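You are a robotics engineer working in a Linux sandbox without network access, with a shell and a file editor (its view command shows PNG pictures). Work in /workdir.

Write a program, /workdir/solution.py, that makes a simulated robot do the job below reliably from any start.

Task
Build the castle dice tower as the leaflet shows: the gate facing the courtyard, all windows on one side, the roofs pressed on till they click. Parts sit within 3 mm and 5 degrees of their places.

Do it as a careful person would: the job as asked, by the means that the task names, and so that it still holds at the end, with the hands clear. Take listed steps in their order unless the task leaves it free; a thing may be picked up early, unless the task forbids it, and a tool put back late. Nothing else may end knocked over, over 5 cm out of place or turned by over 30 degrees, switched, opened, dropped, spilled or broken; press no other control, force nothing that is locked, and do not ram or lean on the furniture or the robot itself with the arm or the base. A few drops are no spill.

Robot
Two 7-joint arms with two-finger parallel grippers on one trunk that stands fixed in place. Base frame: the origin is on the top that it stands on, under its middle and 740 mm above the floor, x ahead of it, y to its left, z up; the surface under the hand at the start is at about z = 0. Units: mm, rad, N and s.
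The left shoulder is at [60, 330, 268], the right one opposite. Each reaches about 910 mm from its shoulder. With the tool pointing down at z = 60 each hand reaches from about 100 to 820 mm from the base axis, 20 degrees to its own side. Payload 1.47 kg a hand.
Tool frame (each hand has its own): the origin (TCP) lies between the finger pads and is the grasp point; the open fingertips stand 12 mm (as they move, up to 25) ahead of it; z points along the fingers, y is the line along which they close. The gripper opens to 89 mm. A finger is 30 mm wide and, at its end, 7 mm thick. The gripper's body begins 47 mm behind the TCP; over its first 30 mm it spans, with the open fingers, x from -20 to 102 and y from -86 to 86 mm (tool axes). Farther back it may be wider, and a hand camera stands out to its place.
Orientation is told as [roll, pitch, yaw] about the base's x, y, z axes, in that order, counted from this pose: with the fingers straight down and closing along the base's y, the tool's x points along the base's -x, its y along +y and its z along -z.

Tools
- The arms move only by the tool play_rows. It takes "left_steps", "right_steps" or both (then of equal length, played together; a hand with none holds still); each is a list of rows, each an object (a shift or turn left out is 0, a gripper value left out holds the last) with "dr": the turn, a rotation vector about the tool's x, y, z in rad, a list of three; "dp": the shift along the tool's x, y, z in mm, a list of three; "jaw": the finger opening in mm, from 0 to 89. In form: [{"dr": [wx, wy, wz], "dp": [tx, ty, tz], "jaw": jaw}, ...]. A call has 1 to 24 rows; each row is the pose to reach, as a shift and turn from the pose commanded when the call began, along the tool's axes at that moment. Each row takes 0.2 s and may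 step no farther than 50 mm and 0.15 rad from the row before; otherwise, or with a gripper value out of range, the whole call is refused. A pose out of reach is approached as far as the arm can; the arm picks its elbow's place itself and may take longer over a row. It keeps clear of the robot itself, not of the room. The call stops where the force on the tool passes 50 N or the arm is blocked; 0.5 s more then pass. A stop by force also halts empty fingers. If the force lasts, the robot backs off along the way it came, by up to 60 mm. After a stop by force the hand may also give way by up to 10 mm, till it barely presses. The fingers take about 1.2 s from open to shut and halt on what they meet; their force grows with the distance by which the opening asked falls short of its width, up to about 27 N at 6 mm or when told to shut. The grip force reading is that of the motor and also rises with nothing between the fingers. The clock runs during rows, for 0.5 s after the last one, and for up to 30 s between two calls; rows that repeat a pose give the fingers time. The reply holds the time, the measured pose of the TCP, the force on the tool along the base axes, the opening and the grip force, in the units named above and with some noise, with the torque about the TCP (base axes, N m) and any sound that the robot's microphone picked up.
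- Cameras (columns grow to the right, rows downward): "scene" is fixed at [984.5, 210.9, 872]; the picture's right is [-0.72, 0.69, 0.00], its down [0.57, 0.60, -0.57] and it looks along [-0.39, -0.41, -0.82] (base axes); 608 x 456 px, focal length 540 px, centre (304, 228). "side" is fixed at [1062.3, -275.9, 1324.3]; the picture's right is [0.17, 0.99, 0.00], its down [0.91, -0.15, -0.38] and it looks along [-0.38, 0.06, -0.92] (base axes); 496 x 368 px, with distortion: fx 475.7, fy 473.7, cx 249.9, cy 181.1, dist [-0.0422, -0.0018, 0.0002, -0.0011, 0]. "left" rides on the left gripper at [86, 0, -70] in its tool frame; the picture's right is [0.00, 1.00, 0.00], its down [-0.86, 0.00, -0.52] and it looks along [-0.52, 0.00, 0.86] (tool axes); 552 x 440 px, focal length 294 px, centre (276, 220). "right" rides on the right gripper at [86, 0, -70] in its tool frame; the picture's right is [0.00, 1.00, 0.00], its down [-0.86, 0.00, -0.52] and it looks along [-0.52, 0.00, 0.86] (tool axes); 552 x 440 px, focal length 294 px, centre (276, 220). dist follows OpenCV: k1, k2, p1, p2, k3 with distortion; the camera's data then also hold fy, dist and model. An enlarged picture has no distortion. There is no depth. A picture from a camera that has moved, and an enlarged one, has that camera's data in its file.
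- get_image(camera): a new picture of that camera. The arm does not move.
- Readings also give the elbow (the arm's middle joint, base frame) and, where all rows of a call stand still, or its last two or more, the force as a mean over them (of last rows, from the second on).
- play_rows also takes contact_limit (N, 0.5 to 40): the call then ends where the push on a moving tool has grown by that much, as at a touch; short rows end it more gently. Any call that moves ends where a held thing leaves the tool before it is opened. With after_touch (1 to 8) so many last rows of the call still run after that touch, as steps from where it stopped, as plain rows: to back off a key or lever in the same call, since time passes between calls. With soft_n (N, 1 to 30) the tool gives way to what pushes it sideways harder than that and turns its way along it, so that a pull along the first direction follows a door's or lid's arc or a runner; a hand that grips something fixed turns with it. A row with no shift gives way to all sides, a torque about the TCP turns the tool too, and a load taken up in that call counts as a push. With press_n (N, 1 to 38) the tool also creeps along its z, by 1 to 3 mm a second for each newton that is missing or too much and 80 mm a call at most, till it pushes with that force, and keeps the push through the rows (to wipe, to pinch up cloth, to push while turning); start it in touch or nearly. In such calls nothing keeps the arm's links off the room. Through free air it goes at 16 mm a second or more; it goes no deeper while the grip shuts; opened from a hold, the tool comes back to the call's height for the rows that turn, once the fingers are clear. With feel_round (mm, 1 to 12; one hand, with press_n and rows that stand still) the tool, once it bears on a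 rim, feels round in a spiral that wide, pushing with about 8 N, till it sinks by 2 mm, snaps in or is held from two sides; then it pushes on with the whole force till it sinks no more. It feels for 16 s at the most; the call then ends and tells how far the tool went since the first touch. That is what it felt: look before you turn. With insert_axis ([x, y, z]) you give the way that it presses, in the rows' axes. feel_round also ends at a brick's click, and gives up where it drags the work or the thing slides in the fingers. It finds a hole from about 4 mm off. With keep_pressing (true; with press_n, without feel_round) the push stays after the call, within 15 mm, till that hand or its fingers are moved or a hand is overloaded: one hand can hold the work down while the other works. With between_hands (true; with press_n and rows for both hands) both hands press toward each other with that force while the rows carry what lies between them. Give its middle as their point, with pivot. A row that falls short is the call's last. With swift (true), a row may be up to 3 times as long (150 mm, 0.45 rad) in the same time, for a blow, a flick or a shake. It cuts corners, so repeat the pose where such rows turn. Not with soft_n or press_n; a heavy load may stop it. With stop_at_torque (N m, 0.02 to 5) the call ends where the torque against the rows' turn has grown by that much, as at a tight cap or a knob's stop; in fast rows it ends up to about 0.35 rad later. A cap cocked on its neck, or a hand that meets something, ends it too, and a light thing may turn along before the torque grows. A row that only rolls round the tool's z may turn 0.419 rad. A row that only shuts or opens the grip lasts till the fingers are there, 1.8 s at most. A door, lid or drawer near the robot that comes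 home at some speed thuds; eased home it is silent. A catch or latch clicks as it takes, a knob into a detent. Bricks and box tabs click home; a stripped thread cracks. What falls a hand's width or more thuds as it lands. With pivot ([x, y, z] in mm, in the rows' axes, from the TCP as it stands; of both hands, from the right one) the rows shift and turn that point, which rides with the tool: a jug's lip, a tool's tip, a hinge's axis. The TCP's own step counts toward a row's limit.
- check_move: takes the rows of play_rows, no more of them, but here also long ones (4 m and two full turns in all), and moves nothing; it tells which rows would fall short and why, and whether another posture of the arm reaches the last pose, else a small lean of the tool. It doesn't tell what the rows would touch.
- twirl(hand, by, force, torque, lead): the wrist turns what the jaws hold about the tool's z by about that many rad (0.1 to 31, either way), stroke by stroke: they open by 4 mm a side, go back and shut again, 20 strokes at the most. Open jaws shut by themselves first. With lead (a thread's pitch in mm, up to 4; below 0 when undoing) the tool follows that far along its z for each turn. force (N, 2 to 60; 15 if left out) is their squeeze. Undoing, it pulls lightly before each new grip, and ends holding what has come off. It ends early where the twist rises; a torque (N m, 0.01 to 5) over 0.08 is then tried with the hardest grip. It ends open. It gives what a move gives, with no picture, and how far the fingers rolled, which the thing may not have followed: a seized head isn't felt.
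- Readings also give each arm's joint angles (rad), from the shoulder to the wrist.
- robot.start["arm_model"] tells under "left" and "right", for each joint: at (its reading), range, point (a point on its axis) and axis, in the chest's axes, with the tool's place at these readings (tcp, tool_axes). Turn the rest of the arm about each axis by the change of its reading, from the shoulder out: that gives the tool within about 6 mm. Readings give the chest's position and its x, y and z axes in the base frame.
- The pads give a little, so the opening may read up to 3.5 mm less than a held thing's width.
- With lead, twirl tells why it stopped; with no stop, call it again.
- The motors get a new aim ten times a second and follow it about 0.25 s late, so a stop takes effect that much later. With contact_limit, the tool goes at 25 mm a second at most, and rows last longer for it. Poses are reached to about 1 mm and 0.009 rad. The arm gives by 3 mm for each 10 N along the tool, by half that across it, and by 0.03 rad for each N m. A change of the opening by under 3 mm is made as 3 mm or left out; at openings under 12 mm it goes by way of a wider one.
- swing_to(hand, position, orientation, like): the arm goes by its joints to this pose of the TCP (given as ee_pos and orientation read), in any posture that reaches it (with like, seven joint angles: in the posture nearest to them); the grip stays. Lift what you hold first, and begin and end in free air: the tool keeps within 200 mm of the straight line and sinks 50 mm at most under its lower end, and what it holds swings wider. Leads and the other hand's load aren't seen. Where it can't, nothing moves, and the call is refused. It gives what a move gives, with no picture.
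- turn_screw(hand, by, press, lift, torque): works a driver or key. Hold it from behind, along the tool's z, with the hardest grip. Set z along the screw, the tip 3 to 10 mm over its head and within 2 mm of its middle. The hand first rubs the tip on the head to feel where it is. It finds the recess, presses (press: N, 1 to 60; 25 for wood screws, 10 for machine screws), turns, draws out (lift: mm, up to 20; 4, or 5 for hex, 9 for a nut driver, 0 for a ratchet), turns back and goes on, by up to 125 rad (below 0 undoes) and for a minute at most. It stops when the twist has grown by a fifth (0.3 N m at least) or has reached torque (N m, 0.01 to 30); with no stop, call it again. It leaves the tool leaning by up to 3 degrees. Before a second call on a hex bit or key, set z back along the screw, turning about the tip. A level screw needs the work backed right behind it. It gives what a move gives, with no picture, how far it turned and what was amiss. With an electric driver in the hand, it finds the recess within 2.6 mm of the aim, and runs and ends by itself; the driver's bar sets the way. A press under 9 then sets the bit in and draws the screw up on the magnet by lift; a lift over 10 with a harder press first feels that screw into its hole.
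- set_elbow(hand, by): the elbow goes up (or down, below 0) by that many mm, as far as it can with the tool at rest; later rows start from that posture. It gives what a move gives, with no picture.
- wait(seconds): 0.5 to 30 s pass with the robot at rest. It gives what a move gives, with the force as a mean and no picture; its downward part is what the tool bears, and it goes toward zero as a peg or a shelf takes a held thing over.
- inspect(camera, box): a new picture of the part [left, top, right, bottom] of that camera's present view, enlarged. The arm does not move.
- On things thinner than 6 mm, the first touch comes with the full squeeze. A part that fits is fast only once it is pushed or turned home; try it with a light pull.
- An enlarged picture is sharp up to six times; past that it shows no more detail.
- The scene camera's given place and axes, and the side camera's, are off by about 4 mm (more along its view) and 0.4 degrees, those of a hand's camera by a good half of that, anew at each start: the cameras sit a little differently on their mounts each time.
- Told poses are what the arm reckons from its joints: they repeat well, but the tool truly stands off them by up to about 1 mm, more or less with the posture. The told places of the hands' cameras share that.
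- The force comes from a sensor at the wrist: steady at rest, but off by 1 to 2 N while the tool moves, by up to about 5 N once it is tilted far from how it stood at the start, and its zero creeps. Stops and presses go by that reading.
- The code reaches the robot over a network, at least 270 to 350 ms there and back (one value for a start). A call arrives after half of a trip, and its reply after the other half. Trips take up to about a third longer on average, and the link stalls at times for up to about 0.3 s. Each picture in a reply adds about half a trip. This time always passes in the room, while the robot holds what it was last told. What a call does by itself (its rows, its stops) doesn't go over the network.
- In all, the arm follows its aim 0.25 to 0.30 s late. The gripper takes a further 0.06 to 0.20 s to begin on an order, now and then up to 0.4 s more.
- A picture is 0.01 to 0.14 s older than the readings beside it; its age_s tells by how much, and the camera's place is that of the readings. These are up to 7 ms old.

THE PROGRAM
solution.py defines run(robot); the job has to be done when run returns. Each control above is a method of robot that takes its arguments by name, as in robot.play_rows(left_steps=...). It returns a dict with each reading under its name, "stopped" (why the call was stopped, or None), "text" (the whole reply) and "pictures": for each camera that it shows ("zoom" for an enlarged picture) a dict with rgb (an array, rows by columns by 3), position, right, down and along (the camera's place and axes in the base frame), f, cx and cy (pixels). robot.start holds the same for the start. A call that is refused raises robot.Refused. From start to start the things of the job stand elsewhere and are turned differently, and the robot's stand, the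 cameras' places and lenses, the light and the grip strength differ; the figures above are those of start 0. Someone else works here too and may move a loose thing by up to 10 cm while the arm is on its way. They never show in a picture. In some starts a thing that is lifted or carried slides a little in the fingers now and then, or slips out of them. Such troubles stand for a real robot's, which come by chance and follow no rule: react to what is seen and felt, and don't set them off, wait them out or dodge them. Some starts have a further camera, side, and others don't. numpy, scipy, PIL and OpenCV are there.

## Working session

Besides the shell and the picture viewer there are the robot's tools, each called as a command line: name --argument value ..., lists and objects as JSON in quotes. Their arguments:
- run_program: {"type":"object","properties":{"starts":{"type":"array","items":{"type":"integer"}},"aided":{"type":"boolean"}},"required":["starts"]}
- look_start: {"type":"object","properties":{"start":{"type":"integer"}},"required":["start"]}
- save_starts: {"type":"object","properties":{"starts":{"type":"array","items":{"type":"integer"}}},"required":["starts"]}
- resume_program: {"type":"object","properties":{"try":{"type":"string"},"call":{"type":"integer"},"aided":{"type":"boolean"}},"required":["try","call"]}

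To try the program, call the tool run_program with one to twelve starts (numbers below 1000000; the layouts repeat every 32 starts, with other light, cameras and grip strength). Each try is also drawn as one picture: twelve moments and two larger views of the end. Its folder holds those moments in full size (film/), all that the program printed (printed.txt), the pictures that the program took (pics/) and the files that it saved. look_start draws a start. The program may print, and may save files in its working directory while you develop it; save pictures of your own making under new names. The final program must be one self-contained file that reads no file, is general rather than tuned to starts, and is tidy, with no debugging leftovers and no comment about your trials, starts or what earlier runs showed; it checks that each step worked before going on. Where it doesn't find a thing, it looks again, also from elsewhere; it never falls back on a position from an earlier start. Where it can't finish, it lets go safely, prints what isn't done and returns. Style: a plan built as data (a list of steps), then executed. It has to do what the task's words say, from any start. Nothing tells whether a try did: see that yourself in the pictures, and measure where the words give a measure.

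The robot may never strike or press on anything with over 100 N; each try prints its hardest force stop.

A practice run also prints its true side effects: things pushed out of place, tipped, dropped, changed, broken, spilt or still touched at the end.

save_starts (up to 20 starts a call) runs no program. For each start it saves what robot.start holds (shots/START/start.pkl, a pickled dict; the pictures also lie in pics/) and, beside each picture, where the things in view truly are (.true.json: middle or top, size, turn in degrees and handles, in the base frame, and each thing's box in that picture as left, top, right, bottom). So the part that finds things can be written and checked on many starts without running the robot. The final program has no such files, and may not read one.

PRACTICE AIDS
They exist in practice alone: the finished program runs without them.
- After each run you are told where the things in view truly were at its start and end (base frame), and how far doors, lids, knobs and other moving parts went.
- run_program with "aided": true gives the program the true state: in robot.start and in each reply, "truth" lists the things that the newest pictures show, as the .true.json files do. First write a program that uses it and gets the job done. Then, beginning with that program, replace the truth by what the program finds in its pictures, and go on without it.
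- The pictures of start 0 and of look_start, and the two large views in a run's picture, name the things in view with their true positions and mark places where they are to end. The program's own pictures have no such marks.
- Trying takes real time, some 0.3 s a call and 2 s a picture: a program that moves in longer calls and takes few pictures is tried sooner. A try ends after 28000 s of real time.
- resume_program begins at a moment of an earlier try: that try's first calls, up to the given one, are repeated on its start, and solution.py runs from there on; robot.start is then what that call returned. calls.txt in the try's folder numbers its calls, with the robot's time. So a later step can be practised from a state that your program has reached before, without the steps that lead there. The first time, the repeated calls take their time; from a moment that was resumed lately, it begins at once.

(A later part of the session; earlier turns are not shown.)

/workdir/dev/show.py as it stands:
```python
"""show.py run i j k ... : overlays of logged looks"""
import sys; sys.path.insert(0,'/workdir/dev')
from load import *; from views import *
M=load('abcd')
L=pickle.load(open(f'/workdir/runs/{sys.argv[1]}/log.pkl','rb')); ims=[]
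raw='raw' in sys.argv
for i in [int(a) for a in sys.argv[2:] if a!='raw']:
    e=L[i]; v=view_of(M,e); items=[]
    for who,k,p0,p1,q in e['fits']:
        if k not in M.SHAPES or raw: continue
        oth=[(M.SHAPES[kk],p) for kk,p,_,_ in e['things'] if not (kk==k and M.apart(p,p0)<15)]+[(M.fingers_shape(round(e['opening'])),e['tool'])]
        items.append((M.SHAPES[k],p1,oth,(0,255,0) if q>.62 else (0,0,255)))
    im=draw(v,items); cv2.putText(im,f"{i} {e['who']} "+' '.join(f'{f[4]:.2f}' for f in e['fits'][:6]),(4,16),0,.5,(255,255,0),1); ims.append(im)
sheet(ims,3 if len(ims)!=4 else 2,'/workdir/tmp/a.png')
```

```bash
cd /workdir && awk '/#178 /,/#200 /' runs/023_start60/dev.txt | cut -c1-220; python dev/show.py 023_start60 35 36 38 39
```

```text
    #178 t368 r play_ release<build_in n4  p[467.2 -95.3 104.4] F[ 0.5  0.3 -0.2] o12.0  
    #180 look 34 confirm
      follow courtyard q0.87 d[ 0.17 -0.34 -0.13] r[-0.   -0.   -0.04]
      confirm long rampart q0.87 d[-0.07  0.16  0.09] r[ 0.04  0.04 -0.09]
   snapshot 180
== gatehouse  right c0.0 tilt 0>0 w56 from [ 554.53 -224.26    3.81] h-134.2 l0.1 to [513.19 -16.32   7.59] h-143.2 l0.1 (0s)
    #181 t372 r swing move<travel n1  p[ 555.2 -224.6  121.8] F[ 0.1  0.3 -0.3] o12.0  
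    #183 look 35 sight
      sight gatehouse q0.94 d[ 0.24 -0.73 -0.12] r[-0.02 -0.22  0.33]
      seen gatehouse [ 553.83 -223.92    3.69] h136.2 l0.2
== gatehouse  right c0.0 tilt 0>0 w56 from [ 553.83 -223.92    3.69] h136.2 l0.2 to [513.19 -16.32   7.59] h-143.2 l0.1 (0s)
    #184 t377 r swing move<travel n1  p[ 554.2 -224.2  122. ] F[ 0.3  0.3 -0.3] o12.0  
    #186 look 36 sight
      sight gatehouse q1.00 d[-0.26 -0.49 -0.2 ] r[-0.21  0.1   0.07]
      seen gatehouse [ 554.35 -223.75    3.49] h136.2 l0.1
    #187 t380 r play_ take<fetch n3  p[ 554.1 -224.   107.2] F[0.2 0.3 0.2] o67.6  
    #188 t383 r play_ take<fetch n12 {'contact_limit': 5} p[ 554.  -223.5   82.6] F[-0.6  0.5  2.4] o67.6  stopped in row 9 (right hand): the force on the tool changed by as much as was asked; the 
    #189 t384 r play_ jaw<take n1  p[ 554.2 -223.7   82.6] F[-0.6  0.7  2.3] o67.6  
    #190 t385 r play_ take<fetch n4  p[ 553.7 -223.6  137.6] F[0.6 0.3 0.1] o67.6  
fetch: the fingers did not get hold of the gatehouse
    #191 t387 r swing move<travel n1  p[508.6 -22.  285.4] F[0.7 0.  0. ] o67.6  
    #192 t389 r play_ jaw<hover_over n1  p[509.  -21.9 285. ] F[ 0.6  0.5 -0.2] o88.3  
    #194 look 37 check
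      follow courtyard q0.88 d[-0.08  0.52  0.16] r[0.   0.   0.03]
      is_gone long rampart q0.90 d[0.26 0.09 0.15] r[ 0.01 -0.03  0.03]
      is_gone long rampart q0.93 d[ 0.04 -0.17  0.33] r[-0.06 -0.02  0.15]
      is_gone short rampart q0.97 d[ 0.49  0.46 -0.13] r[-0.02 -0.01  0.24]
      is_gone pillar q0.79 d[-0.04 -0.54 -0.03] r[ 0.02  0.08 -0.62]
      is_gone pillar q0.81 d[-0.62 -0.04  0.04] r[ 0.04 -0.02  1.63]
   snapshot 194
    #195 t392 r swing move<travel n1  p[ 609.7 -212.4  284.7] F[ 0.3  0.7 -0.1] o88.3  
    #197 look 38 overview
      is_gone orange tray q0.97 d[0.07 0.88 0.19] r[-0.05  0.12  0.01]
      is_gone purple storey q0.84 d[ 0.72 -0.18  0.9 ] r[-0.01  0.01 -0.05]
      is_gone beige storey q0.71 d[ 0.28 -0.88  2.21] r[ 0.05 -0.77  0.  ]
      is_gone crown q0.77 d[-0.14  0.81  0.35] r[-0.02 -0.02  0.01]
      search gatehouse 3s 0.88@608,-230 0.73@608,-231L 0.66@585,-208L 0.64@630,-209L 0.62@585,-253L 0.62@585,-253L
      seen gatehouse [ 608.41 -230.21    4.04] h135.2 l0.2
== gatehouse  right c0.0 tilt 0>0 w56 from [ 608.41 -230.21    4.04] h135.2 l0.2 to [513.54 -16.67   7.74] h-143.1 l0.1 (0s)
    #198 t398 r play_ jaw<approach n1  p[ 609.7 -211.3  284.6] F[0.3 0.5 0.2] o67.6  
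    #199 t400 r swing move<travel n1  p[ 608.2 -230.6  122.2] F[0.4 0.4 0.4] o67.6  
    #201 look 39 sight
      sight gatehouse q1.00 d[-0.55  0.12 -0.37] r[0.07 0.25 0.52]
      seen gatehouse [ 608.71 -230.68    3.67] h135.7 l0.1
    #202 t404 r play_ take<fetch n3  p[ 609.1 -231.3  108.1] F[0.  0.5 0. ] o67.6  
    #203 t407 r play_ take<fetch n13 {'contact_limit': 5} p[ 608.1 -230.3   66.8] F[0.4 0.1 0. ] o67.6  
    #204 t409 r play_ jaw<take n1  p[ 608.2 -230.3   67.1] F[0.2 0.2 0.4] o55.9  
    #205 t411 r play_ fetch<attempt n4  p[ 608.1 -229.9  122.1] F[ 0.6  0.5 -0.3] o55.9  
    #206 t412 r play_ move<travel n3  p[ 607.7 -229.7  151.7] F[ 0.4  0.5 -0.6] o55.9  
    #207 t414 r swing move<travel n1  p[512.9 -16.4 126.8] F[ 0.7  0.5 -0.7] o55.9  
    #209 look 40 mouth_seen
      measure_load gatehouse q0.74 d[ 0.37 -0.4  -0.31] r[ 0.   -0.02 -0.07]
      wide q0.65 d[ 0.33 -0.3  -0.43] r[ 0.01  0.02 -0.03]
      holds d[ 0.37 -0.4  -0.31] r[ 0.   -0.02 -0.07] in tool [ 0.17 -0.37 63.74]
      follow courtyard q0.93 d[-0.16 -0.15 -0.02] r[-0.   -0.   -0.12]
    #210 t420 r play_ dip_in<build_in n8 {'contact_limit': 4.0} p[513.9 -16.3  97. ] F[ 0.2  0.5 -0.4] o55.9  
         rel d[ 1.27  1.43 19.56] r[ 1.74 -1.37  0.04]
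    #211 t422 r play_ aim<dip_in n5 {'contact_limit': 4.0} p[514.2 -15.   84. ] F[ 0.4  0.2 -0.4] o55.9  
         rel d[1.12 1.32 6.61] r[ 2.43 -2.17  0.02]
    #212 t424 r play_ dip_in<build_in n17 {'contact_limit': 2.0} p[513.9 -15.7  77.3] F[ 0.4  0.3 -0.4] o55.9  stopped in row 9 (right hand): the force on the tool changed by as much as was asked; the 
         rel d[ 2.09  1.33 -0.09] r[ 2.09 -2.46  0.13]
    #213 t426 r play_ dip_in<build_in n6 {'press_n': 3} p[514.3 -13.6  75.7] F[1.  1.  2.6] o55.9  
         rel d[ 0.51 -0.12 -1.68] r[ 2.09 -2.46  0.13]
    #214 t428 r play_ dip_in<build_in n6 {'press_n': 3} p[515.  -13.4  73.4] F[-0.9 -0.6  2.6] o55.9  
         rel d[-0.05 -0.12 -3.98] r[ 1.86 -2.57  0.08]
    #215 t431 r play_ dip_in<build_in n10 {'press_n': 4} p[513.9 -16.1  71.7] F[-0.6 -0.3  3. ] o55.9  
         rel d[-0.23 -0.4  -5.77] r[ 0.25 -0.17  0.05]
   in gatehouse attempt 0 True d[-0.23 -0.4  -5.77] r[ 0.25 -0.17  0.05]
    #216 t432 r play_ jaw<release n1  p[513.9 -16.1  70.1] F[0.6 0.7 0.3] o64.0  
    #217 t434 r play_ release<build_in n4  p[512.9 -16.5 125.3] F[0.1 0.4 0. ] o64.0  
    #219 look 41 confirm
      follow courtyard q0.97 d[-0.32  0.08  0.02] r[0.  0.  0.1]
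      confirm gatehouse q0.90 d[-0.16 -0.42  0.15] r[0.03 0.14 0.04]
   snapshot 219
== beige storey RELAY right c2.5 tilt 45>45 w56 from [ 740.57 -237.45   32.11] h-45.9 l90.3 to [ 596.25 -220.44    4.  ] h-90.0 l0.0 (6s)
    #220 t446 r swing move<travel n1  p[ 702.9 -201.5  127.4] F[-0.2 -1.8 -0.2] o64.0  
    #221 t448 r play_ move<travel n3  p[ 702.8 -201.6   98.3] F[-0.5 -2.1  0. ] o64.0  
    #223 look 42 sight
      sight beige storey q0.57 d[ 0.31 -1.62 -0.11] r[ 0.35 -0.16 -0.04]
      search beige storey 1s 0.94@724,-221 0.69@722,-221L 0.58@742,-236L 0.52@707,-203L 0.51@703,-239L 0.50@741,-200L
      seen beige storey [ 723.66 -220.78    3.96] h136.1 l0.1
== beige storey  right c0.8 tilt 0>0 w56 from [ 723.66 -220.78    3.96] h136.1 l0.1 to [513.96 -16.28  61.75] h-143.2 l0.1 (0s)
    #224 t455 r swing move<travel n1  p[ 724.2 -221.   140.6] F[0.6 0.1 0. ] o64.0  
    #225 t456 r play_ move<travel n3  p[ 722.4 -219.7  110.2] F[0.3 0.2 0. ] o64.0  
    #227 look 43 sight
      sight beige storey q1.00 d[ 0.26 -0.37 -0.45] r[-0.12  0.19  0.16]
      seen beige storey [ 723.72 -220.33    3.51] h136.3 l0.2
    #228 t460 r play_ take<fetch n3  p[ 724.  -221.    95.9] F[ 0.4  0.4 -0.2] o68.0  
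    #229 t463 r play_ take<fetch n13 {'contact_limit': 5} p[ 723.  -219.9   54.5] F[0.8 0.3 0.2] o68.0  
    #230 t465 r play_ jaw<take n1  p[ 723.1 -220.    54.9] F[0.7 0.3 0.4] o55.9  
    #231 t467 r play_ fetch<attempt n4  p[ 724.1 -220.   109.6] F[ 0.6  0.2 -0.3] o55.9  
    #232 t469 r swing move<travel n1  p[513.3 -16.4 167.9] F[ 0.8  0.3 -0.7] o55.9  
    #234 look 44 mouth_seen
      measure_load beige storey q0.79 d[ 0.17  0.05 -0.29] r[ 0.03 -0.09 -0.04]
      wide q0.70 d[ 0.18  0.14 -0.4 ] r[ 0.04 -0.07 -0.04]
      holds d[ 0.17  0.05 -0.29] r[ 0.03 -0.09 -0.04] in tool [-0.53 -0.17 51.68]
      follow gatehouse q0.96 d[ 0.24 -0.15  0.23] r[-0.   -0.   -0.05]
    #235 t475 r play_ dip_in<build_in n8 {'contact_limit': 4.0} p[513.4 -15.6 140. ] F[ 0.4  0.8 -0.4] o55.9  
         rel d[-1.56 -2.12 20.39] r[-1.89  1.72  0.08]
    #236 t477 r play_ aim<dip_in n5 {'contact_limit': 4.0} p[513.  -16.  127.1] F[ 0.4  0.5 -0.3] o55.9  
         rel d[-1.73 -1.94  7.51] r[-1.77  2.52  0.06]
    #237 t480 r play_ dip_in<build_in n18 {'contact_limit': 2.0} p[514.2 -15.9 119.1] F[0.5 0.3 0.6] o55.9  stopped in row 11 (right hand): the force on the tool changed by as much as was asked; the
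         rel d[-2.13 -1.4  -0.51] r[-1.89  1.83  0.02]
    #238 t482 r play_ dip_in<build_in n6 {'press_n': 3} p[513.7 -17.5 117.5] F[ 0.3  0.3 -0.2] o55.9  
         rel d[-0.72 -0.42 -2.11] r[-1.89  1.78  0.02]
    #239 t485 r play_ dip_in<build_in n10 {'press_n': 4} p[514.  -15.4 113.5] F[-1.4 -2.   3.4] o55.9  
         rel d[-0.3  -0.22 -6.16] r[ 0.   -0.34 -0.04]
   in beige storey attempt 0 True d[-0.3  -0.22 -6.16] r[ 0.   -0.34 -0.04]
    #240 t487 r play_ jaw<release n1  p[514.  -15.3 113.4] F[0.5 0.1 0.3] o64.0  
    #241 t488 r play_ release<build_in n4  p[513.4 -15.1 167.1] F[0.4 0.5 0.2] o64.0  
    #243 look 45 confirm
      follow gatehouse q0.80 d[-0.1   0.06 -0.25] r[ 0.    0.   -0.21]
      confirm beige storey q0.99 d[-0.32 -0.18  0.26] r[0.05 0.06 0.19]
   snapshot 243
== purple storey  right c0.0 tilt 0>0 w56 from [ 637.65 -138.29    5.23] h136.2 l0.3 to [514.   -16.24 103.75] h-143.2 l0.1 (0s)
    #244 t492 r swing move<travel n1  p[ 638.1 -137.8  111.7] F[0.3 0.2 0.3] o64.0  
    #246 look 46 sight
      sight purple storey q0.99 d[ 0.7  -0.71 -1.59] r[-0.04 -0.1   0.03]
      seen purple storey [ 637.65 -137.3     3.63] h136.2 l0.2
    #247 t496 r play_ take<fetch n3  p[ 637.2 -137.9   95.8] F[0.3 0.6 0.2] o68.0  
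    #248 t499 r play_ take<fetch n13 {'contact_limit': 5} p[ 638.  -136.9   55.2] F[ 0.6  0.4 -0.1] o68.0  
    #249 t501 r play_ jaw<take n1  p[ 638.  -136.8   55.4] F[-0.2  0.1  2.3] o55.9  
    #250 t503 r play_ fetch<attempt n4  p[ 638.4 -137.6  110.3] F[ 0.5  0.7 -0.3] o55.9  
    #251 t505 r swing move<travel n1  p[512.9 -15.1 240.6] F[ 0.4  0.4 -0.5] o55.9  
    #252 t506 r play_ move<travel n3  p[513.1 -15.1 210.2] F[ 0.4  0.7 -0.4] o55.9  
    #254 look 47 mouth_seen
      measure_load purple storey q0.40 d[-0.21 -0.24  0.11] r[-0.73  0.1   0.25]
      wide q0.58 d[-0.1  -0.18 -7.3 ] r[-0.4   0.03  0.02]
      holds d[-0.1  -0.18 -7.3 ] r[-0.4   0.03  0.02] in tool [-0.42  0.11 59.07]
      follow beige storey q0.96 d[ 0.04 -0.38  0.24] r[-0.    0.   -0.07]
    #255 t512 r play_ dip_in<build_in n7 {'contact_limit': 4.0} p[513.3 -14.  189.4] F[ 0.1  0.5 -0.3] o55.9  
         rel d[ 1.74  1.44 20.47] r[ 1.63 -2.3   0.19]
    #256 t514 r play_ aim<dip_in n5 {'contact_limit': 4.0} p[513.6 -13.2 176. ] F[0.6 0.2 0.1] o55.9  
         rel d[1.31 1.28 7.09] r[ 1.91 -2.59  0.24]
    #257 t517 r play_ dip_in<build_in n18 {'contact_limit': 2.0} p[513.  -12.9 167.9] F[ 0.7  0.4 -0.6] o55.9  stopped in row 13 (right hand): the force on the tool changed by as much as was asked; the
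         rel d[ 1.32  1.09 -1.  ] r[ 2.31 -2.3   0.24]
    #258 t519 r play_ dip_in<build_in n6 {'press_n': 3} p[513.8 -11.3 164.3] F[0.2 0.  2.6] o55.9  
         rel d[-0.8   0.46 -4.61] r[ 2.48 -1.79  0.14]
    #259 t522 r play_ dip_in<build_in n10 {'press_n': 4} p[514.  -14.3 162.5] F[0.1 0.  3.5] o55.9  
         rel d[-0.82  0.56 -6.53] r[ 0.13 -0.19  0.19]
   in purple storey attempt 0 True d[-0.82  0.56 -6.53] r[ 0.13 -0.19  0.19]
    #260 t523 r play_ jaw<release n1  p[513.8 -14.5 162.4] F[0.6 0.4 0.1] o64.0  
    #261 t525 r play_ release<build_in n4  p[513.9 -15.4 215.3] F[ 0.3  0.3 -0.2] o64.0  
    #263 look 48 confirm
      follow beige storey q1.00 d[-0.01  0.2   0.3 ] r[0.   0.   0.13]
      confirm purple storey q0.92 d[-0.24 -0.03 -0.38] r[0.03 0.1  0.01]
   snapshot 263
== crown  right c0.1 tilt 0>0 w56 from [ 640.87 -307.16    3.6 ] h-133.8 l0.1 to [514.04 -16.19 145.75] h-143.2 l0.1 (0s)
    #264 t529 r swing move<travel n1  p[ 640.9 -306.3   89. ] F[ 0.5  0.3 -0.1] o64.0  
    #266 look 49 sight
      sight crown q0.85 d[-0.31  0.5  -0.52] r[-0.08  0.06 -0.05]
      search crown 3s 0.85@640,-307 0.50@640,-307L 0.24@654,-303 0.21@640,-298 0.21@650,-308 0.20@670,-293L
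      seen crown [ 640.3  -307.03    3.08] h46.2 l0.1
    #267 t537 r play_ take<fetch n3  p[ 639.6 -307.9   74.7] F[0.5 0.4 0.2] o68.0  
    #268 t540 r play_ take<fetch n13 {'contact_limit': 5} p[ 641.1 -307.7   33.1] F[0.6 0.4 0.2] o68.0  
    #269 t542 r play_ jaw<take n1  p[ 641.2 -307.5   33.4] F[ 0.6  0.4 -0.1] o55.9  
    #270 t544 r play_ fetch<attempt n4  p[ 641.7 -307.7   88.4] F[ 0.6  0.2 -0.3] o55.9  
    #271 t547 r swing move<travel n1  p[514.4 -15.9 230.5] F[ 0.5  0.5 -0.8] o55.9  
    #273 look 50 mouth_seen
      measure_load crown q0.72 d[-0.12 -0.03  0.2 ] r[-0.05  0.32  0.18]
      wide q0.61 d[-0.18 -0.03  0.26] r[-0.05  0.35  0.19]
      holds d[-0.12 -0.03  0.2 ] r[-0.05  0.32  0.18] in tool [-0.5  -0.03 30.12]
      follow purple storey q0.91 d[ 0.11  0.08 -0.4 ] r[ 0.   -0.   -0.09]
    #274 t554 r play_ dip_in<build_in n8 {'contact_limit': 4.0} p[513.9 -14.6 202.3] F[ 0.9  0.3 -0.2] o55.9  
         rel d[-1.29 -1.73 20.35] r[-2.16  1.81 -0.05]
    #275 t556 r play_ aim<dip_in n5 {'contact_limit': 4.0} p[514.5 -14.  189.3] F[ 0.2  0.7 -0.5] o55.9  
         rel d[-2.16 -1.85  7.35] r[-2.16  1.87 -0.05]
    #276 t557 r play_ aim<dip_in n3 {'contact_limit': 4.0} p[514.1 -15.  189.2] F[ 0.3  0.8 -0.6] o55.9  
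         rel d[-1.39 -1.05  7.24] r[-1.7   2.16  0.06]
    #277 t560 r play_ dip_in<build_in n17 {'contact_limit': 2.0} p[514.  -14.7 181.2] F[0.3 0.1 0.4] o55.9  stopped in row 11 (right hand): the force on the tool changed by as much as was asked; the
         rel d[-1.49 -1.35 -0.76] r[-1.7   2.16  0.06]
    #278 t562 r play_ dip_in<build_in n6 {'press_n': 3} p[513.8 -15.7 176.8] F[ 0.  -0.1  2.4] o55.9  
         rel d[-0.7  -0.63 -5.16] r[-1.64  2.1  -0.06]
    #279 t565 r play_ dip_in<build_in n10 {'press_n': 4} p[513.9 -14.5 175.5] F[-0.4 -0.5  4. ] o55.9  
         rel d[-0.47 -0.63 -6.48] r[0.08 0.15 0.01]
   in crown attempt 0 True d[-0.47 -0.63 -6.48] r[0.08 0.15 0.01]
    #280 t567 r play_ jaw<release n1  p[513.8 -14.5 175.4] F[ 0.6  0.6 -0.3] o64.0  
    #281 t568 r play_ release<build_in n4  p[514.2 -13.2 228.6] F[0.1 0.5 0. ] o64.0  
    #283 look 51 confirm
      follow purple storey q0.83 d[-0.16 -0.24 -0.31] r[ 0.   -0.   -0.24]
      confirm crown q0.86 d[-0.12 -0.22 -0.2 ] r[ 0.15 -0.03  0.38]
   snapshot 283
== roof  left c3.5 tilt 42>75 w21 from [244.66 231.44  17.62] h-133.6 l117.2 to [518.49  14.64 180.91] h-98.2 l0.1 (5s)
    #284 t577 r swing move<park n1  p[ 329.9 -500.4  329.9] F[ 0.6  0.4 -0.4] o64.0  
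    #285 t579 l swing move<travel n1  p[257.3 245.4  87.2] F[-0.4 -0.4 -1.1] o28.1  
    #287 look 52 sight
      sight roof q0.57 d[0.76 3.6  0.1 ] r[7.02 0.13 3.62]
      search roof 1s 0.77@241,233L 0.25@250,240L 0.23@249,241L 0.16@204,225 0.21@259,248L 0.13@251,239
      seen roof [241.36 233.03  16.46] h-140.2 l116.7
    #288 t584 l play_ take<fetch n3  p[256.  245.   70.7] F[-0.2 -0.4 -0.7] o32.9  
    #289 t587 l play_ take<fetch n12 {'contact_limit': 5} p[255.6 244.9  32.5] F[-2.  -0.8  1. ] o32.9  
    #290 t589 l play_ jaw<take n1  p[257.8 244.9  32.8] F[ 0.8 -2.1  3.1] o20.4  
    #291 t590 l play_ fetch<attempt n4  p[256.3 244.8  86.8] F[ 0.  -0.4 -1.1] o20.4  
    #291 REFUSED swing_to it found no way there; nothing moved
    #292 t593 l swing move<travel n1  p[392.3 136.2 152.3] F[-0.1 -0.4 -1.3] o20.4  
    #293 t596 l swing move<travel n1  p[520.8  39.1 246.4] F[ 0.2 -0.4 -1.4] o20.4  
< truncated lines 197-481 >
....88] r[0.12 0.01 0.76]
      is_gone roof q0.94 d[ 1.36 -0.11  1.16] r[ 0.07 -0.15  0.17]
      is_gone roof q0.86 d[-0.27 -0.02  0.24] r[-0.09 -0.14  0.13]
      is_gone roof q0.82 d[-0.07 -0.67  0.61] r[ 0.17 -0.09 -0.19]
      is_gone short rampart q0.95 d[ 0.47  0.25 -0.26] r[-0.01  0.03 -0.02]
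      is_gone pillar q0.68 d[-0.18 -0.72  0.14] r[-0.    0.08 -1.78]
      is_gone pillar q0.81 d[-0.4  -0.06 -0.07] r[ 0.02 -0.03  0.79]
   snapshot 457
== red pennant RELAY right c0.1 tilt 3>0 w4.7 from [178.22 126.87   4.12] h135.1 l3.3 to [376.75 -74.92  38.77] h-113.1 l0.1 (1s)
    #458 t873 r play_ jaw<approach n1  p[510.  -23.1 285. ] F[ 0.8  0.8 -0.5] o16.3  
    #459 t876 r swing move<travel n1  p[175.  128.8 119.2] F[ 0.7  0.2 -0.7] o16.3  
    #461 look 78 sight
      sight red pennant q0.87 d[-1.09  2.47  0.56] r[1.28 1.84 0.06]
      search red pennant 2s 0.87@177,124 0.50@176,126 0.31@161,140 0.24@161,141 0.28@175,126L 0.27@176,126L
      seen red pennant [177.22 124.37   4.7 ] h135.2 l5.0
    #462 t882 r play_ take<fetch n3  p[172.8 128.1 104.7] F[ 1.   0.2 -0.5] o16.3  
    #463 t885 r play_ take<fetch n13 {'contact_limit': 5} p[174.5 128.6  64.1] F[ 0.9  0.3 -0.6] o16.3  
    #464 t886 r play_ jaw<take n1  p[174.5 128.6  64.1] F[ 0.9  0.2 -0.7] o4.8  
    #465 t888 r play_ fetch<attempt n4  p[174.6 128.  119.6] F[ 0.6  0.2 -0.8] o4.8  
    #466 t892 r swing move<travel n1  p[376.5 -74.8 153. ] F[ 0.7  0.6 -0.8] o4.8  
    #467 t894 r play_ mouth_seen<build_in n6 {'contact_limit': 4.0} p[376.5 -75.  134.1] F[ 0.9  0.5 -0.7] o4.8  
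    #469 look 79 mouth_seen
      measure_load red pennant q0.71 d[1.49 0.1  0.02] r[ 0.29 -1.79  2.26]
      wide q0.64 d[ 2.82  0.14 -2.06] r[ 0.41 -0.84 -1.92]
      holds d[1.49 0.1  0.02] r[ 0.29 -1.79  2.26] in tool [-1.46  0.1  59.6 ]
      follow pillar q0.80 d[ 1.44 -0.46 -0.16] r[ 0.   -0.   -0.21]
    #470 t898 r play_ mouth_seen<build_in n5 {'contact_limit': 4.0} p[375.8 -73.6 120.4] F[ 0.7  0.4 -0.5] o4.8  
    #472 look 80 mouth_seen
      measure_load red pennant q0.70 d[ 0.09  0.03 -0.02] r[-0.01 -0.15 -0.18]
      wide q0.57 d[ 1.9  -0.02 -3.26] r[0.16 1.52 0.12]
      holds d[ 0.09  0.03 -0.02] r[-0.01 -0.15 -0.18] in tool [-1.56  0.13 59.62]
      follow pillar q0.79 d[-0.02 -0.08 -0.21] r[ 0.   -0.    0.05]
    #473 t902 r play_ aim<drop_in n3 {'contact_limit': 4.0} p[377.5 -73.5 116.8] F[ 0.8  0.4 -0.8] o4.8  
         rel d[-0.31  0.74  4.76] r[-0.29 -0.43  0.01]
    #474 t903 r play_ aim<drop_in n3 {'contact_limit': 4.0} p[375.4 -74.  115.6] F[ 0.9  0.4 -1.1] o4.8  
         rel d[ 0.4  -0.56  3.56] r[ 0.13  0.13 -0.  ]
    #475 t904 r play_ aim<drop_in n3 {'contact_limit': 4.0} p[377.  -73.9 115.7] F[ 0.9  0.7 -0.8] o4.8  
         rel d[0.26 0.44 3.66] r[-0.29 -0.43  0.01]
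    #476 t909 r play_ drop_in<build_in n24 {'contact_limit': 2.0} p[376.2 -74.   97.6] F[ 1.   0.6 -0.2] o4.8  stopped in row 20 (right hand): the force on the tool changed by as much as was asked; the
         rel d[  0.14   0.18 -14.44] r[ 0.13  0.07 -0.  ]
   in red pennant attempt 0 True d[  0.14   0.18 -14.44] r[ 0.13  0.07 -0.  ]
    #477 t910 r play_ jaw<release n1  p[376.2 -74.   97.5] F[ 1.1  0.6 -0.6] o12.8  
    #478 t912 r play_ release<build_in n4  p[376.4 -73.7 152.8] F[ 0.9  0.6 -0.3] o12.8  
    #480 look 81 confirm
      follow pillar q0.66 d[-0.35  0.37 -0.1 ] r[ 0.    0.   -0.14]
      confirm red pennant q0.77 d[-1.74  0.25  0.63] r[ 0.23  3.98 -3.91]
   snapshot 480
== red pennant  left c0.3 tilt 0>0 w4.7 from [377.14 -72.65  38.3 ] h-117.0 l0.0 to [376.75 -74.92  38.77] h-143.1 l0.1 (0s)
    #481 t915 l play_ jaw<approach n1  p[329.7 500.1 329.8] F[ 0.3  0.  -0.8] o17.2  
    #482 t918 r swing move<park n1  p[ 329.6 -500.   329.9] F[ 1.   0.4 -0.6] o12.8  
    #483 t921 l swing move<travel n1  p[376.2 -72.5 213.9] F[ 0.2  0.4 -0.7] o17.2  
    #484 t922 l play_ move<travel n4  p[377.7 -73.4 153.7] F[ 0.3 -0.1 -0.8] o17.2  
    #486 look 82 sight
      sight red pennant q0.83 d[ 2.64 -0.05  0.6 ] r[0.01 3.01 0.14]
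      search red pennant 1s 0.31@380,-67 0.29@387,-59 0.18@369,-55L 0.16@374,-14L 0.16@365,-21L 0.15@413,-29L
      seen red pennant [375.89 -74.98  38.9 ] h-116.9 l3.0
    #487 t927 l play_ take<fetch n3  p[374.7 -77.  140.1] F[ 0.4  0.  -0.8] o17.2  
    #488 t930 l play_ take<fetch n13 {'contact_limit': 5} p[374.7 -77.5  99.2] F[ 0.3 -0.1 -0.7] o17.2  
    #489 t932 l play_ jaw<take n1  p[374.7 -77.5  99.2] F[ 0.2 -0.1 -0.6] o4.8  
    #490 t933 l play_ fetch<attempt n4  p[375.1 -76.8 154.5] F[ 0.2 -0.1 -0.9] o4.8  
    #491 t935 l swing move<travel n1  p[376.5 -73.9 153.8] F[ 0.1 -0.1 -0.5] o4.8  
    #492 t937 l play_ mouth_seen<build_in n6 {'contact_limit': 4.0} p[376.6 -74.1 134.6] F[ 0.2 -0.1 -0.6] o4.8  
    #494 look 83 mouth_seen
      measure_load red pennant q0.72 d[-0.33  0.07 -0.02] r[-0.02  0.96 -0.17]
      wide q0.63 d[-1.33  0.05 -1.61] r[0.02 0.27 0.02]
      holds d[-0.33  0.07 -0.02] r[-0.02  0.96 -0.17] in tool [-0.15 -0.07 60.38]
      follow pillar q0.84 d[-0.4   0.94 -0.01] r[0.   0.   0.07]
    #495 t941 l play_ mouth_seen<build_in n5 {'contact_limit': 4.0} p[376.7 -74.1 120.4] F[ 0.  -0.2 -0.6] o4.8  
    #497 look 84 mouth_seen
      measure_load red pennant q0.71 d[-0.03 -0.1  -0.03] r[-0.1   0.09  0.1 ]
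      wide q0.64 d[-0.36 -0.12 -0.58] r[-0.1  -0.13  0.18]
      holds d[-0.03 -0.1  -0.03] r[-0.1   0.09  0.1 ] in tool [-0.19  0.03 60.41]
      follow pillar q0.78 d[ 0.01  0.22 -0.05] r[-0.   -0.   -0.19]
    #498 t945 l play_ aim<drop_in n3 {'contact_limit': 4.0} p[376.6 -74.4 116.4] F[ 0.2  0.  -0.6] o4.8  
         rel d[ 0.38 -0.13  3.77] r[-0.23 -0.53 -0.08]
    #499 t949 l play_ drop_in<build_in n24 {'contact_limit': 2.0} p[376.2 -74.4  99.2] F[ 0.2 -0.2  0.1] o4.8  stopped in row 20 (left hand): the force on the tool changed by as much as was asked; the 
         rel d[ -0.03  -0.36 -13.45] r[-0.23  0.16 -0.08]
   in red pennant attempt 0 True d[ -0.03  -0.36 -13.45] r[-0.23  0.16 -0.08]
    #500 t951 l play_ jaw<release n1  p[376.2 -74.3  99.1] F[ 0.2 -0.1 -0.5] o12.8  
    #501 t952 l play_ release<build_in n4  p[376.  -74.4 153.8] F[ 0.3  0.  -0.8] o12.8  
    #503 look 85 confirm
      follow pillar q0.82 d[ 0.29 -0.54 -0.11] r[ 0.   -0.   -0.04]
      confirm red pennant q0.75 d[ 0.52 -0.37  0.6 ] r[-0.36  2.33  0.01]
   snapshot 503
== yellow pennant RELAY right c1.5 tilt 4>8 w4.7 from [132.15 172.62   4.15] h135.2 l3.3 to [ 419.96 -132.51   38.79] h-53.1 l0.1 (1s)
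    #504 t957 l play_ move<park n4  p[375.2 -74.4 214.5] F[ 0.4  0.1 -0.9] o12.8  
    #505 t960 l swing move<park n1  p[329.6 500.3 330.2] F[ 0.7  0.  -0.6] o12.8  
fetch: the right arm finds no clear way
    #506 t963 r swing move<travel n1  p[510.1 -23.2 284.8] F[ 0.9  0.4 -0.7] o12.8  
    #507 t966 r play_ jaw<hover_over n1  p[510.1 -23.4 284.8] F[ 0.9  0.4 -0.6] o88.8  
    #509 look 86 check
      follow courtyard q0.81 d[-0.36 -0.35 -0.13] r[-0. -0. -0.]
      is_gone roof q0.88 d[ 0.54 -0.22  1.84] r[0.05 0.05 0.  ]
      is_gone roof q0.93 d[1.48 0.03 1.26] r[ 0.04 -0.13 -0.35]
      is_gone roof q0.86 d[-0.07  0.01  0.42] r[-0.07 -0.14  0.11]
      is_gone roof q0.84 d[ 0.01 -0.43  0.63] r[ 0.12 -0.06  0.  ]
      is_gone red pennant q0.79 d[ 2.23  0.78 -0.06] r[-0.4  -0.31  0.54]
      is_gone short rampart q0.95 d[ 0.52  0.28 -0.11] r[-0.01 -0.    0.29]
      is_gone pillar q0.70 d[-1.21 -0.05  0.09] r[ 0.02  0.05 -0.08]
      is_gone pillar q0.77 d[-0.36 -0.02 -0.  ] r[ 0.02 -0.01  1.16]
   snapshot 509
== yellow pennant RELAY left c1.7 tilt 34>37 w4.7 from [132.15 172.62   4.15] h135.2 l3.3 to [ 420.04 -132.01   38.66] h6.9 l0.1 (1s)
    #510 t972 r swing move<park n1  p[ 329.8 -500.5  329.7] F[ 1.2  0.5 -0.6] o88.8  
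    #511 t974 l swing move<travel n1  p[136.5 167.3 115.8] F[ 0.2 -0.2 -0.5] o12.8  
    #513 look 87 sight
      sight yellow pennant q0.92 d[-2.12  1.8   0.37] r[ 0.59  1.64 -0.39]
      seen yellow pennant [132.37 169.86   4.62] h134.8 l4.9
    #514 t978 l play_ take<fetch n3  p[136.1 165.3 103.1] F[ 0.2 -0.1 -0.7] o16.8  
    #515 t982 l play_ take<fetch n13 {'contact_limit': 5} p[135.8 165.6  61.6] F[ 0.2 -0.2 -0.5] o16.8  
    #516 t983 l play_ jaw<take n1  p[135.8 165.4  61.7] F[ 0.5  0.  -0.6] o4.8  
    #517 t985 l play_ fetch<attempt n4  p[136.3 165.9 116.7] F[ 0.1 -0.2 -0.7] o4.8  
    #518 t987 l swing move<travel n1  p[ 409.6 -134.2  179.9] F[ 0.3  0.  -0.9] o4.8  
    #519 t989 l play_ move<travel n3  p[ 409.3 -131.8  150.1] F[ 0.2 -0.1 -1.1] o4.8  
    #520 t991 l play_ mouth_seen<build_in n6 {'contact_limit': 4.0} p[ 409.4 -133.9  130.8] F[ 0.  -0.3 -0.9] o4.8  
    #522 look 88 mouth_seen
      measure_load yellow pennant q0.67 d[ 0.07 -0.02  0.48] r[-0.25  0.7   0.33]
      wide q0.71 d[2.63 0.   0.88] r[-0.25 -3.25  0.29]
      holds d[2.63 0.   0.88] r[-0.25 -3.25  0.29] in tool [23.58  0.01 51.93]
      follow pillar q0.80 d[ 1.12 -0.84 -0.72] r[-0.   0.  -0.2]
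    #523 t995 l play_ mouth_seen<build_in n5 {'contact_limit': 4.0} p[ 408.2 -133.6  115.9] F[ 0.2  0.1 -0.8] o4.8  
    #525 look 89 mouth_seen
      measure_load yellow pennant q0.69 d[ 0.16  0.01 -0.02] r[-0.02 -0.24  0.02]
      wide q0.61 d[ 0.93  0.06 -0.62] r[ 0.08  4.82 -0.01]
      holds d[ 0.16  0.01 -0.02] r[-0.02 -0.24  0.02] in tool [23.46  0.03 52.03]
      follow pillar q0.85 d[-0.85  0.23 -0.47] r[-0.   0.   0.1]
    #526 t998 l play_ aim<drop_in n3 {'contact_limit': 4.0} p[ 409.3 -133.5  111.9] F[ 0.2 -0.2 -0.6] o4.8  
         rel d[-0.02 -0.2   4.23] r[ 0.03 -0.25 -0.17]
    #527 t1003 l play_ drop_in<build_in n24 {'contact_limit': 2.0} p[ 410.4 -133.7   93.5] F[-0.1  0.2  0.1] o4.8  stopped in row 21 (left hand): the force on the tool changed by as much as was asked; the 
         rel d[  0.6   -0.38 -14.24] r[ 0.18  0.2  -0.13]
   in yellow pennant attempt 0 True d[  0.6   -0.38 -14.24] r[ 0.18  0.2  -0.13]
    #528 t1005 l play_ jaw<release n1  p[ 410.5 -133.7   93.5] F[ 0.   0.1 -0.8] o12.8  
    #529 t1006 l play_ release<build_in n4  p[ 410.5 -133.5  148.6] F[ 0.1 -0.1 -0.7] o12.8  
    #531 look 90 confirm
      follow pillar q0.77 d[ 0.18  0.16 -0.23] r[-0.    0.    0.03]
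      confirm yellow pennant q0.85 d[-2.76  0.15  0.82] r[1.09 4.84 1.49]
fetch: the yellow pennant does not sit right
    #532 t1011 l swing move<travel n1  p[504.8 -94.  314.9] F[ 0.5 -0.3 -0.6] o12.8  
    #533 t1012 l play_ move<travel n3  p[504.  -93.5 284.7] F[ 0.   0.  -0.4] o12.8  
    #534 t1014 l play_ jaw<hover_over n1  p[504.1 -93.6 285. ] F[-0.1 -0.1 -0.5] o88.8  
    #536 look 91 check
      follow courtyard q0.88 d[ 1.09 -0.31 -0.59] r[-0.   -0.   -0.06]
      is_gone roof q0.88 d[-0.66  1.14  1.46] r[-0.02 -0.    0.  ]
      is_gone roof q0.90 d[ 1.55  0.98 -0.04] r[0.02 0.01 0.  ]
      is_gone roof q0.86 d[-0.19  0.55 -0.54] r[-0.02 -0.03 -0.  ]
      is_gone red pennant q0.90 d[-1.89  1.7   0.54] r[-0.07  3.05 -0.28]
      is_gone long rampart q0.91 d[ 0.25  0.35 -0.17] r[ 0.    0.1  -0.02]
      is_gone long rampart q0.89 d[ 0.03  0.08 -0.11] r[-0.01  0.13 -0.01]
      is_gone pillar q0.73 d[-1.14 -0.65  0.09] r[-0.02 -0.02  1.39]
      is_gone pillar q0.72 d[-0.82  0.27  0.13] r[-0.03  0.   -0.05]
   snapshot 536
== yellow pennant  left c0.0 tilt 5>0 w4.7 from [ 416.38 -131.95   38.07] h8.4 l5.0 to [ 418.89 -132.38   38.07] h-143.2 l0.1 (0s)
    #537 t1018 l play_ jaw<approach n1  p[504.  -93.6 284.9] F[-0.1 -0.1 -0.5] o16.8  
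    #538 t1020 l swing move<travel n1  p[ 422.1 -132.   153.1] F[-0.2 -0.1 -1. ] o16.8  
    #540 look 92 sight
      sight yellow pennant q0.78 d[ 3.64 -0.17 -0.17] r[ 0.19 -2.19 -0.49]
      search yellow pennant 1s 0.78@357,-142L 0.54@368,-140L 0.54@364,-142L 0.47@358,-142L 0.47@376,-92L 0.39@399,-135
      seen yellow pennant [ 419.97 -131.59   37.59] h7.9 l2.9
    #541 t1025 l play_ take<fetch n3  p[ 422.3 -133.2  138.6] F[-0.1  0.1 -0.6] o16.8  
    #542 t1028 l play_ take<fetch n13 {'contact_limit': 5} p[ 422.7 -132.9   98. ] F[ 0.  -0.2 -0.7] o16.8  
    #543 t1030 l play_ jaw<take n1  p[ 422.7 -132.9   98. ] F[ 0.  -0.2 -0.5] o4.8  
    #544 t1032 l play_ fetch<attempt n4  p[ 423.2 -133.7  153.3] F[ 0.   0.1 -0.8] o4.8  
    #545 t1036 l swing move<travel n1  p[ 418.2 -131.7  152.1] F[ 0.1 -0.1 -0.7] o4.8  
    #546 t1038 l play_ mouth_seen<build_in n6 {'contact_limit': 4.0} p[ 417.8 -131.7  132.8] F[ 0.   0.  -0.6] o4.8  
    #548 look 93 mouth_seen
      measure_load yellow pennant q0.59 d[-1.32 -0.23 -0.02] r[0.01 1.2  2.15]
      wide q0.45 d[-0.97 -0.7   0.73] r[-0.54  1.75  2.2 ]
      holds d[-1.32 -0.23 -0.02] r[0.01 1.2  2.15] in tool [-1.43  0.23 60.5 ]
      follow pillar q0.94 d[-0.7   0.36  0.46] r[-0.    0.    0.88]
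    #549 t1042 l play_ mouth_seen<build_in n5 {'contact_limit': 4.0} p[ 419.4 -132.1  120.4] F[ 0.1  0.  -0.3] o4.8  
    #551 look 94 mouth_seen
      measure_load yellow pennant q0.62 d[ 0.45 -0.53 -0.01] r[-0.59 -0.43  0.01]
      wide q0.51 d[ 0.28 -0.53 -0.26] r[-0.6  -0.5   0.02]
      holds d[ 0.45 -0.53 -0.01] r[-0.59 -0.43  0.01] in tool [-0.96  0.74 60.52]
      follow pillar q0.81 d[-0.26  0.27  0.35] r[-0.    0.    0.13]
    #552 t1045 l play_ aim<drop_in n3 {'contact_limit': 4.0} p[ 419.4 -132.   116. ] F[-0.1  0.2 -0.5] o4.8  
         rel d[-0.17 -0.21  4.  ] r[-0.42  0.14  0.24]
    #553 t1050 l play_ drop_in<build_in n24 {'contact_limit': 2.0} p[ 418.8 -132.5   97.7] F[-0.1  0.2 -0.1] o4.8  stopped in row 21 (left hand): the force on the tool changed by as much as was asked; the 
         rel d[  0.61  -0.17 -14.3 ] r[-0.42  0.14  0.24]
   in yellow pennant attempt 0 True d[  0.61  -0.17 -14.3 ] r[-0.42  0.14  0.24]
    #554 t1051 l play_ jaw<release n1  p[ 418.8 -132.5   97.6] F[ 0.   0.  -0.5] o12.8  
    #555 t1053 l play_ release<build_in n4  p[ 418.6 -132.   153.1] F[ 0.1 -0.2 -0.4] o12.8  
    #557 look 95 confirm
      follow pillar q0.83 d[-0.    0.04  0.29] r[-0.   0.  -0.6]
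      confirm yellow pennant q0.81 d[0.53 0.2  0.53] r[ 0.03  0.78 -3.23]
    #558 t1058 l swing move<travel n1  p[503.5 -94.5 284.4] F[-0.1 -0.1 -0.6] o12.8  
    #559 t1060 l play_ jaw<hover_over n1  p[503.5 -94.8 284.6] F[ 0.1 -0.1 -0.6] o88.8  
    #561 look 96 check
      follow courtyard q0.89 d[ 0.05  0.26 -0.2 ] r[0.  0.  0.1]
      is_gone roof q0.86 d[-0.66  1.27  1.86] r[-0.01  0.01 -0.  ]
      is_gone roof q0.89 d[1.56 1.02 0.31] r[ 0.05  0.01 -0.  ]
      is_gone roof q0.87 d[-0.02  0.47 -0.33] r[-0.02 -0.04 -0.  ]
      is_gone red pennant q0.96 d[-1.88  1.62  0.61] r[ 0.13  3.38 -0.38]
      is_gone yellow pennant q0.95 d[0.17 0.05 0.07] r[-0.07  0.39  0.39]
      is_gone long rampart q0.91 d[0.28 0.38 0.2 ] r[ 0.01  0.06 -0.05]
      is_gone long rampart q0.89 d[0.11 0.1  0.16] r[-0.01  0.12 -0.01]
      is_gone pillar q0.81 d[-1.   -0.45  0.16] r[0.02 0.01 1.55]
      is_gone pillar q0.76 d[ 0.27  0.15 -0.05] r[-0.01 -0.01 -0.76]
    #562 t1065 l swing move<park n1  p[329.6 500.1 330.2] F[ 0.3 -0.3 -0.5] o88.8  
The castle is built.
```

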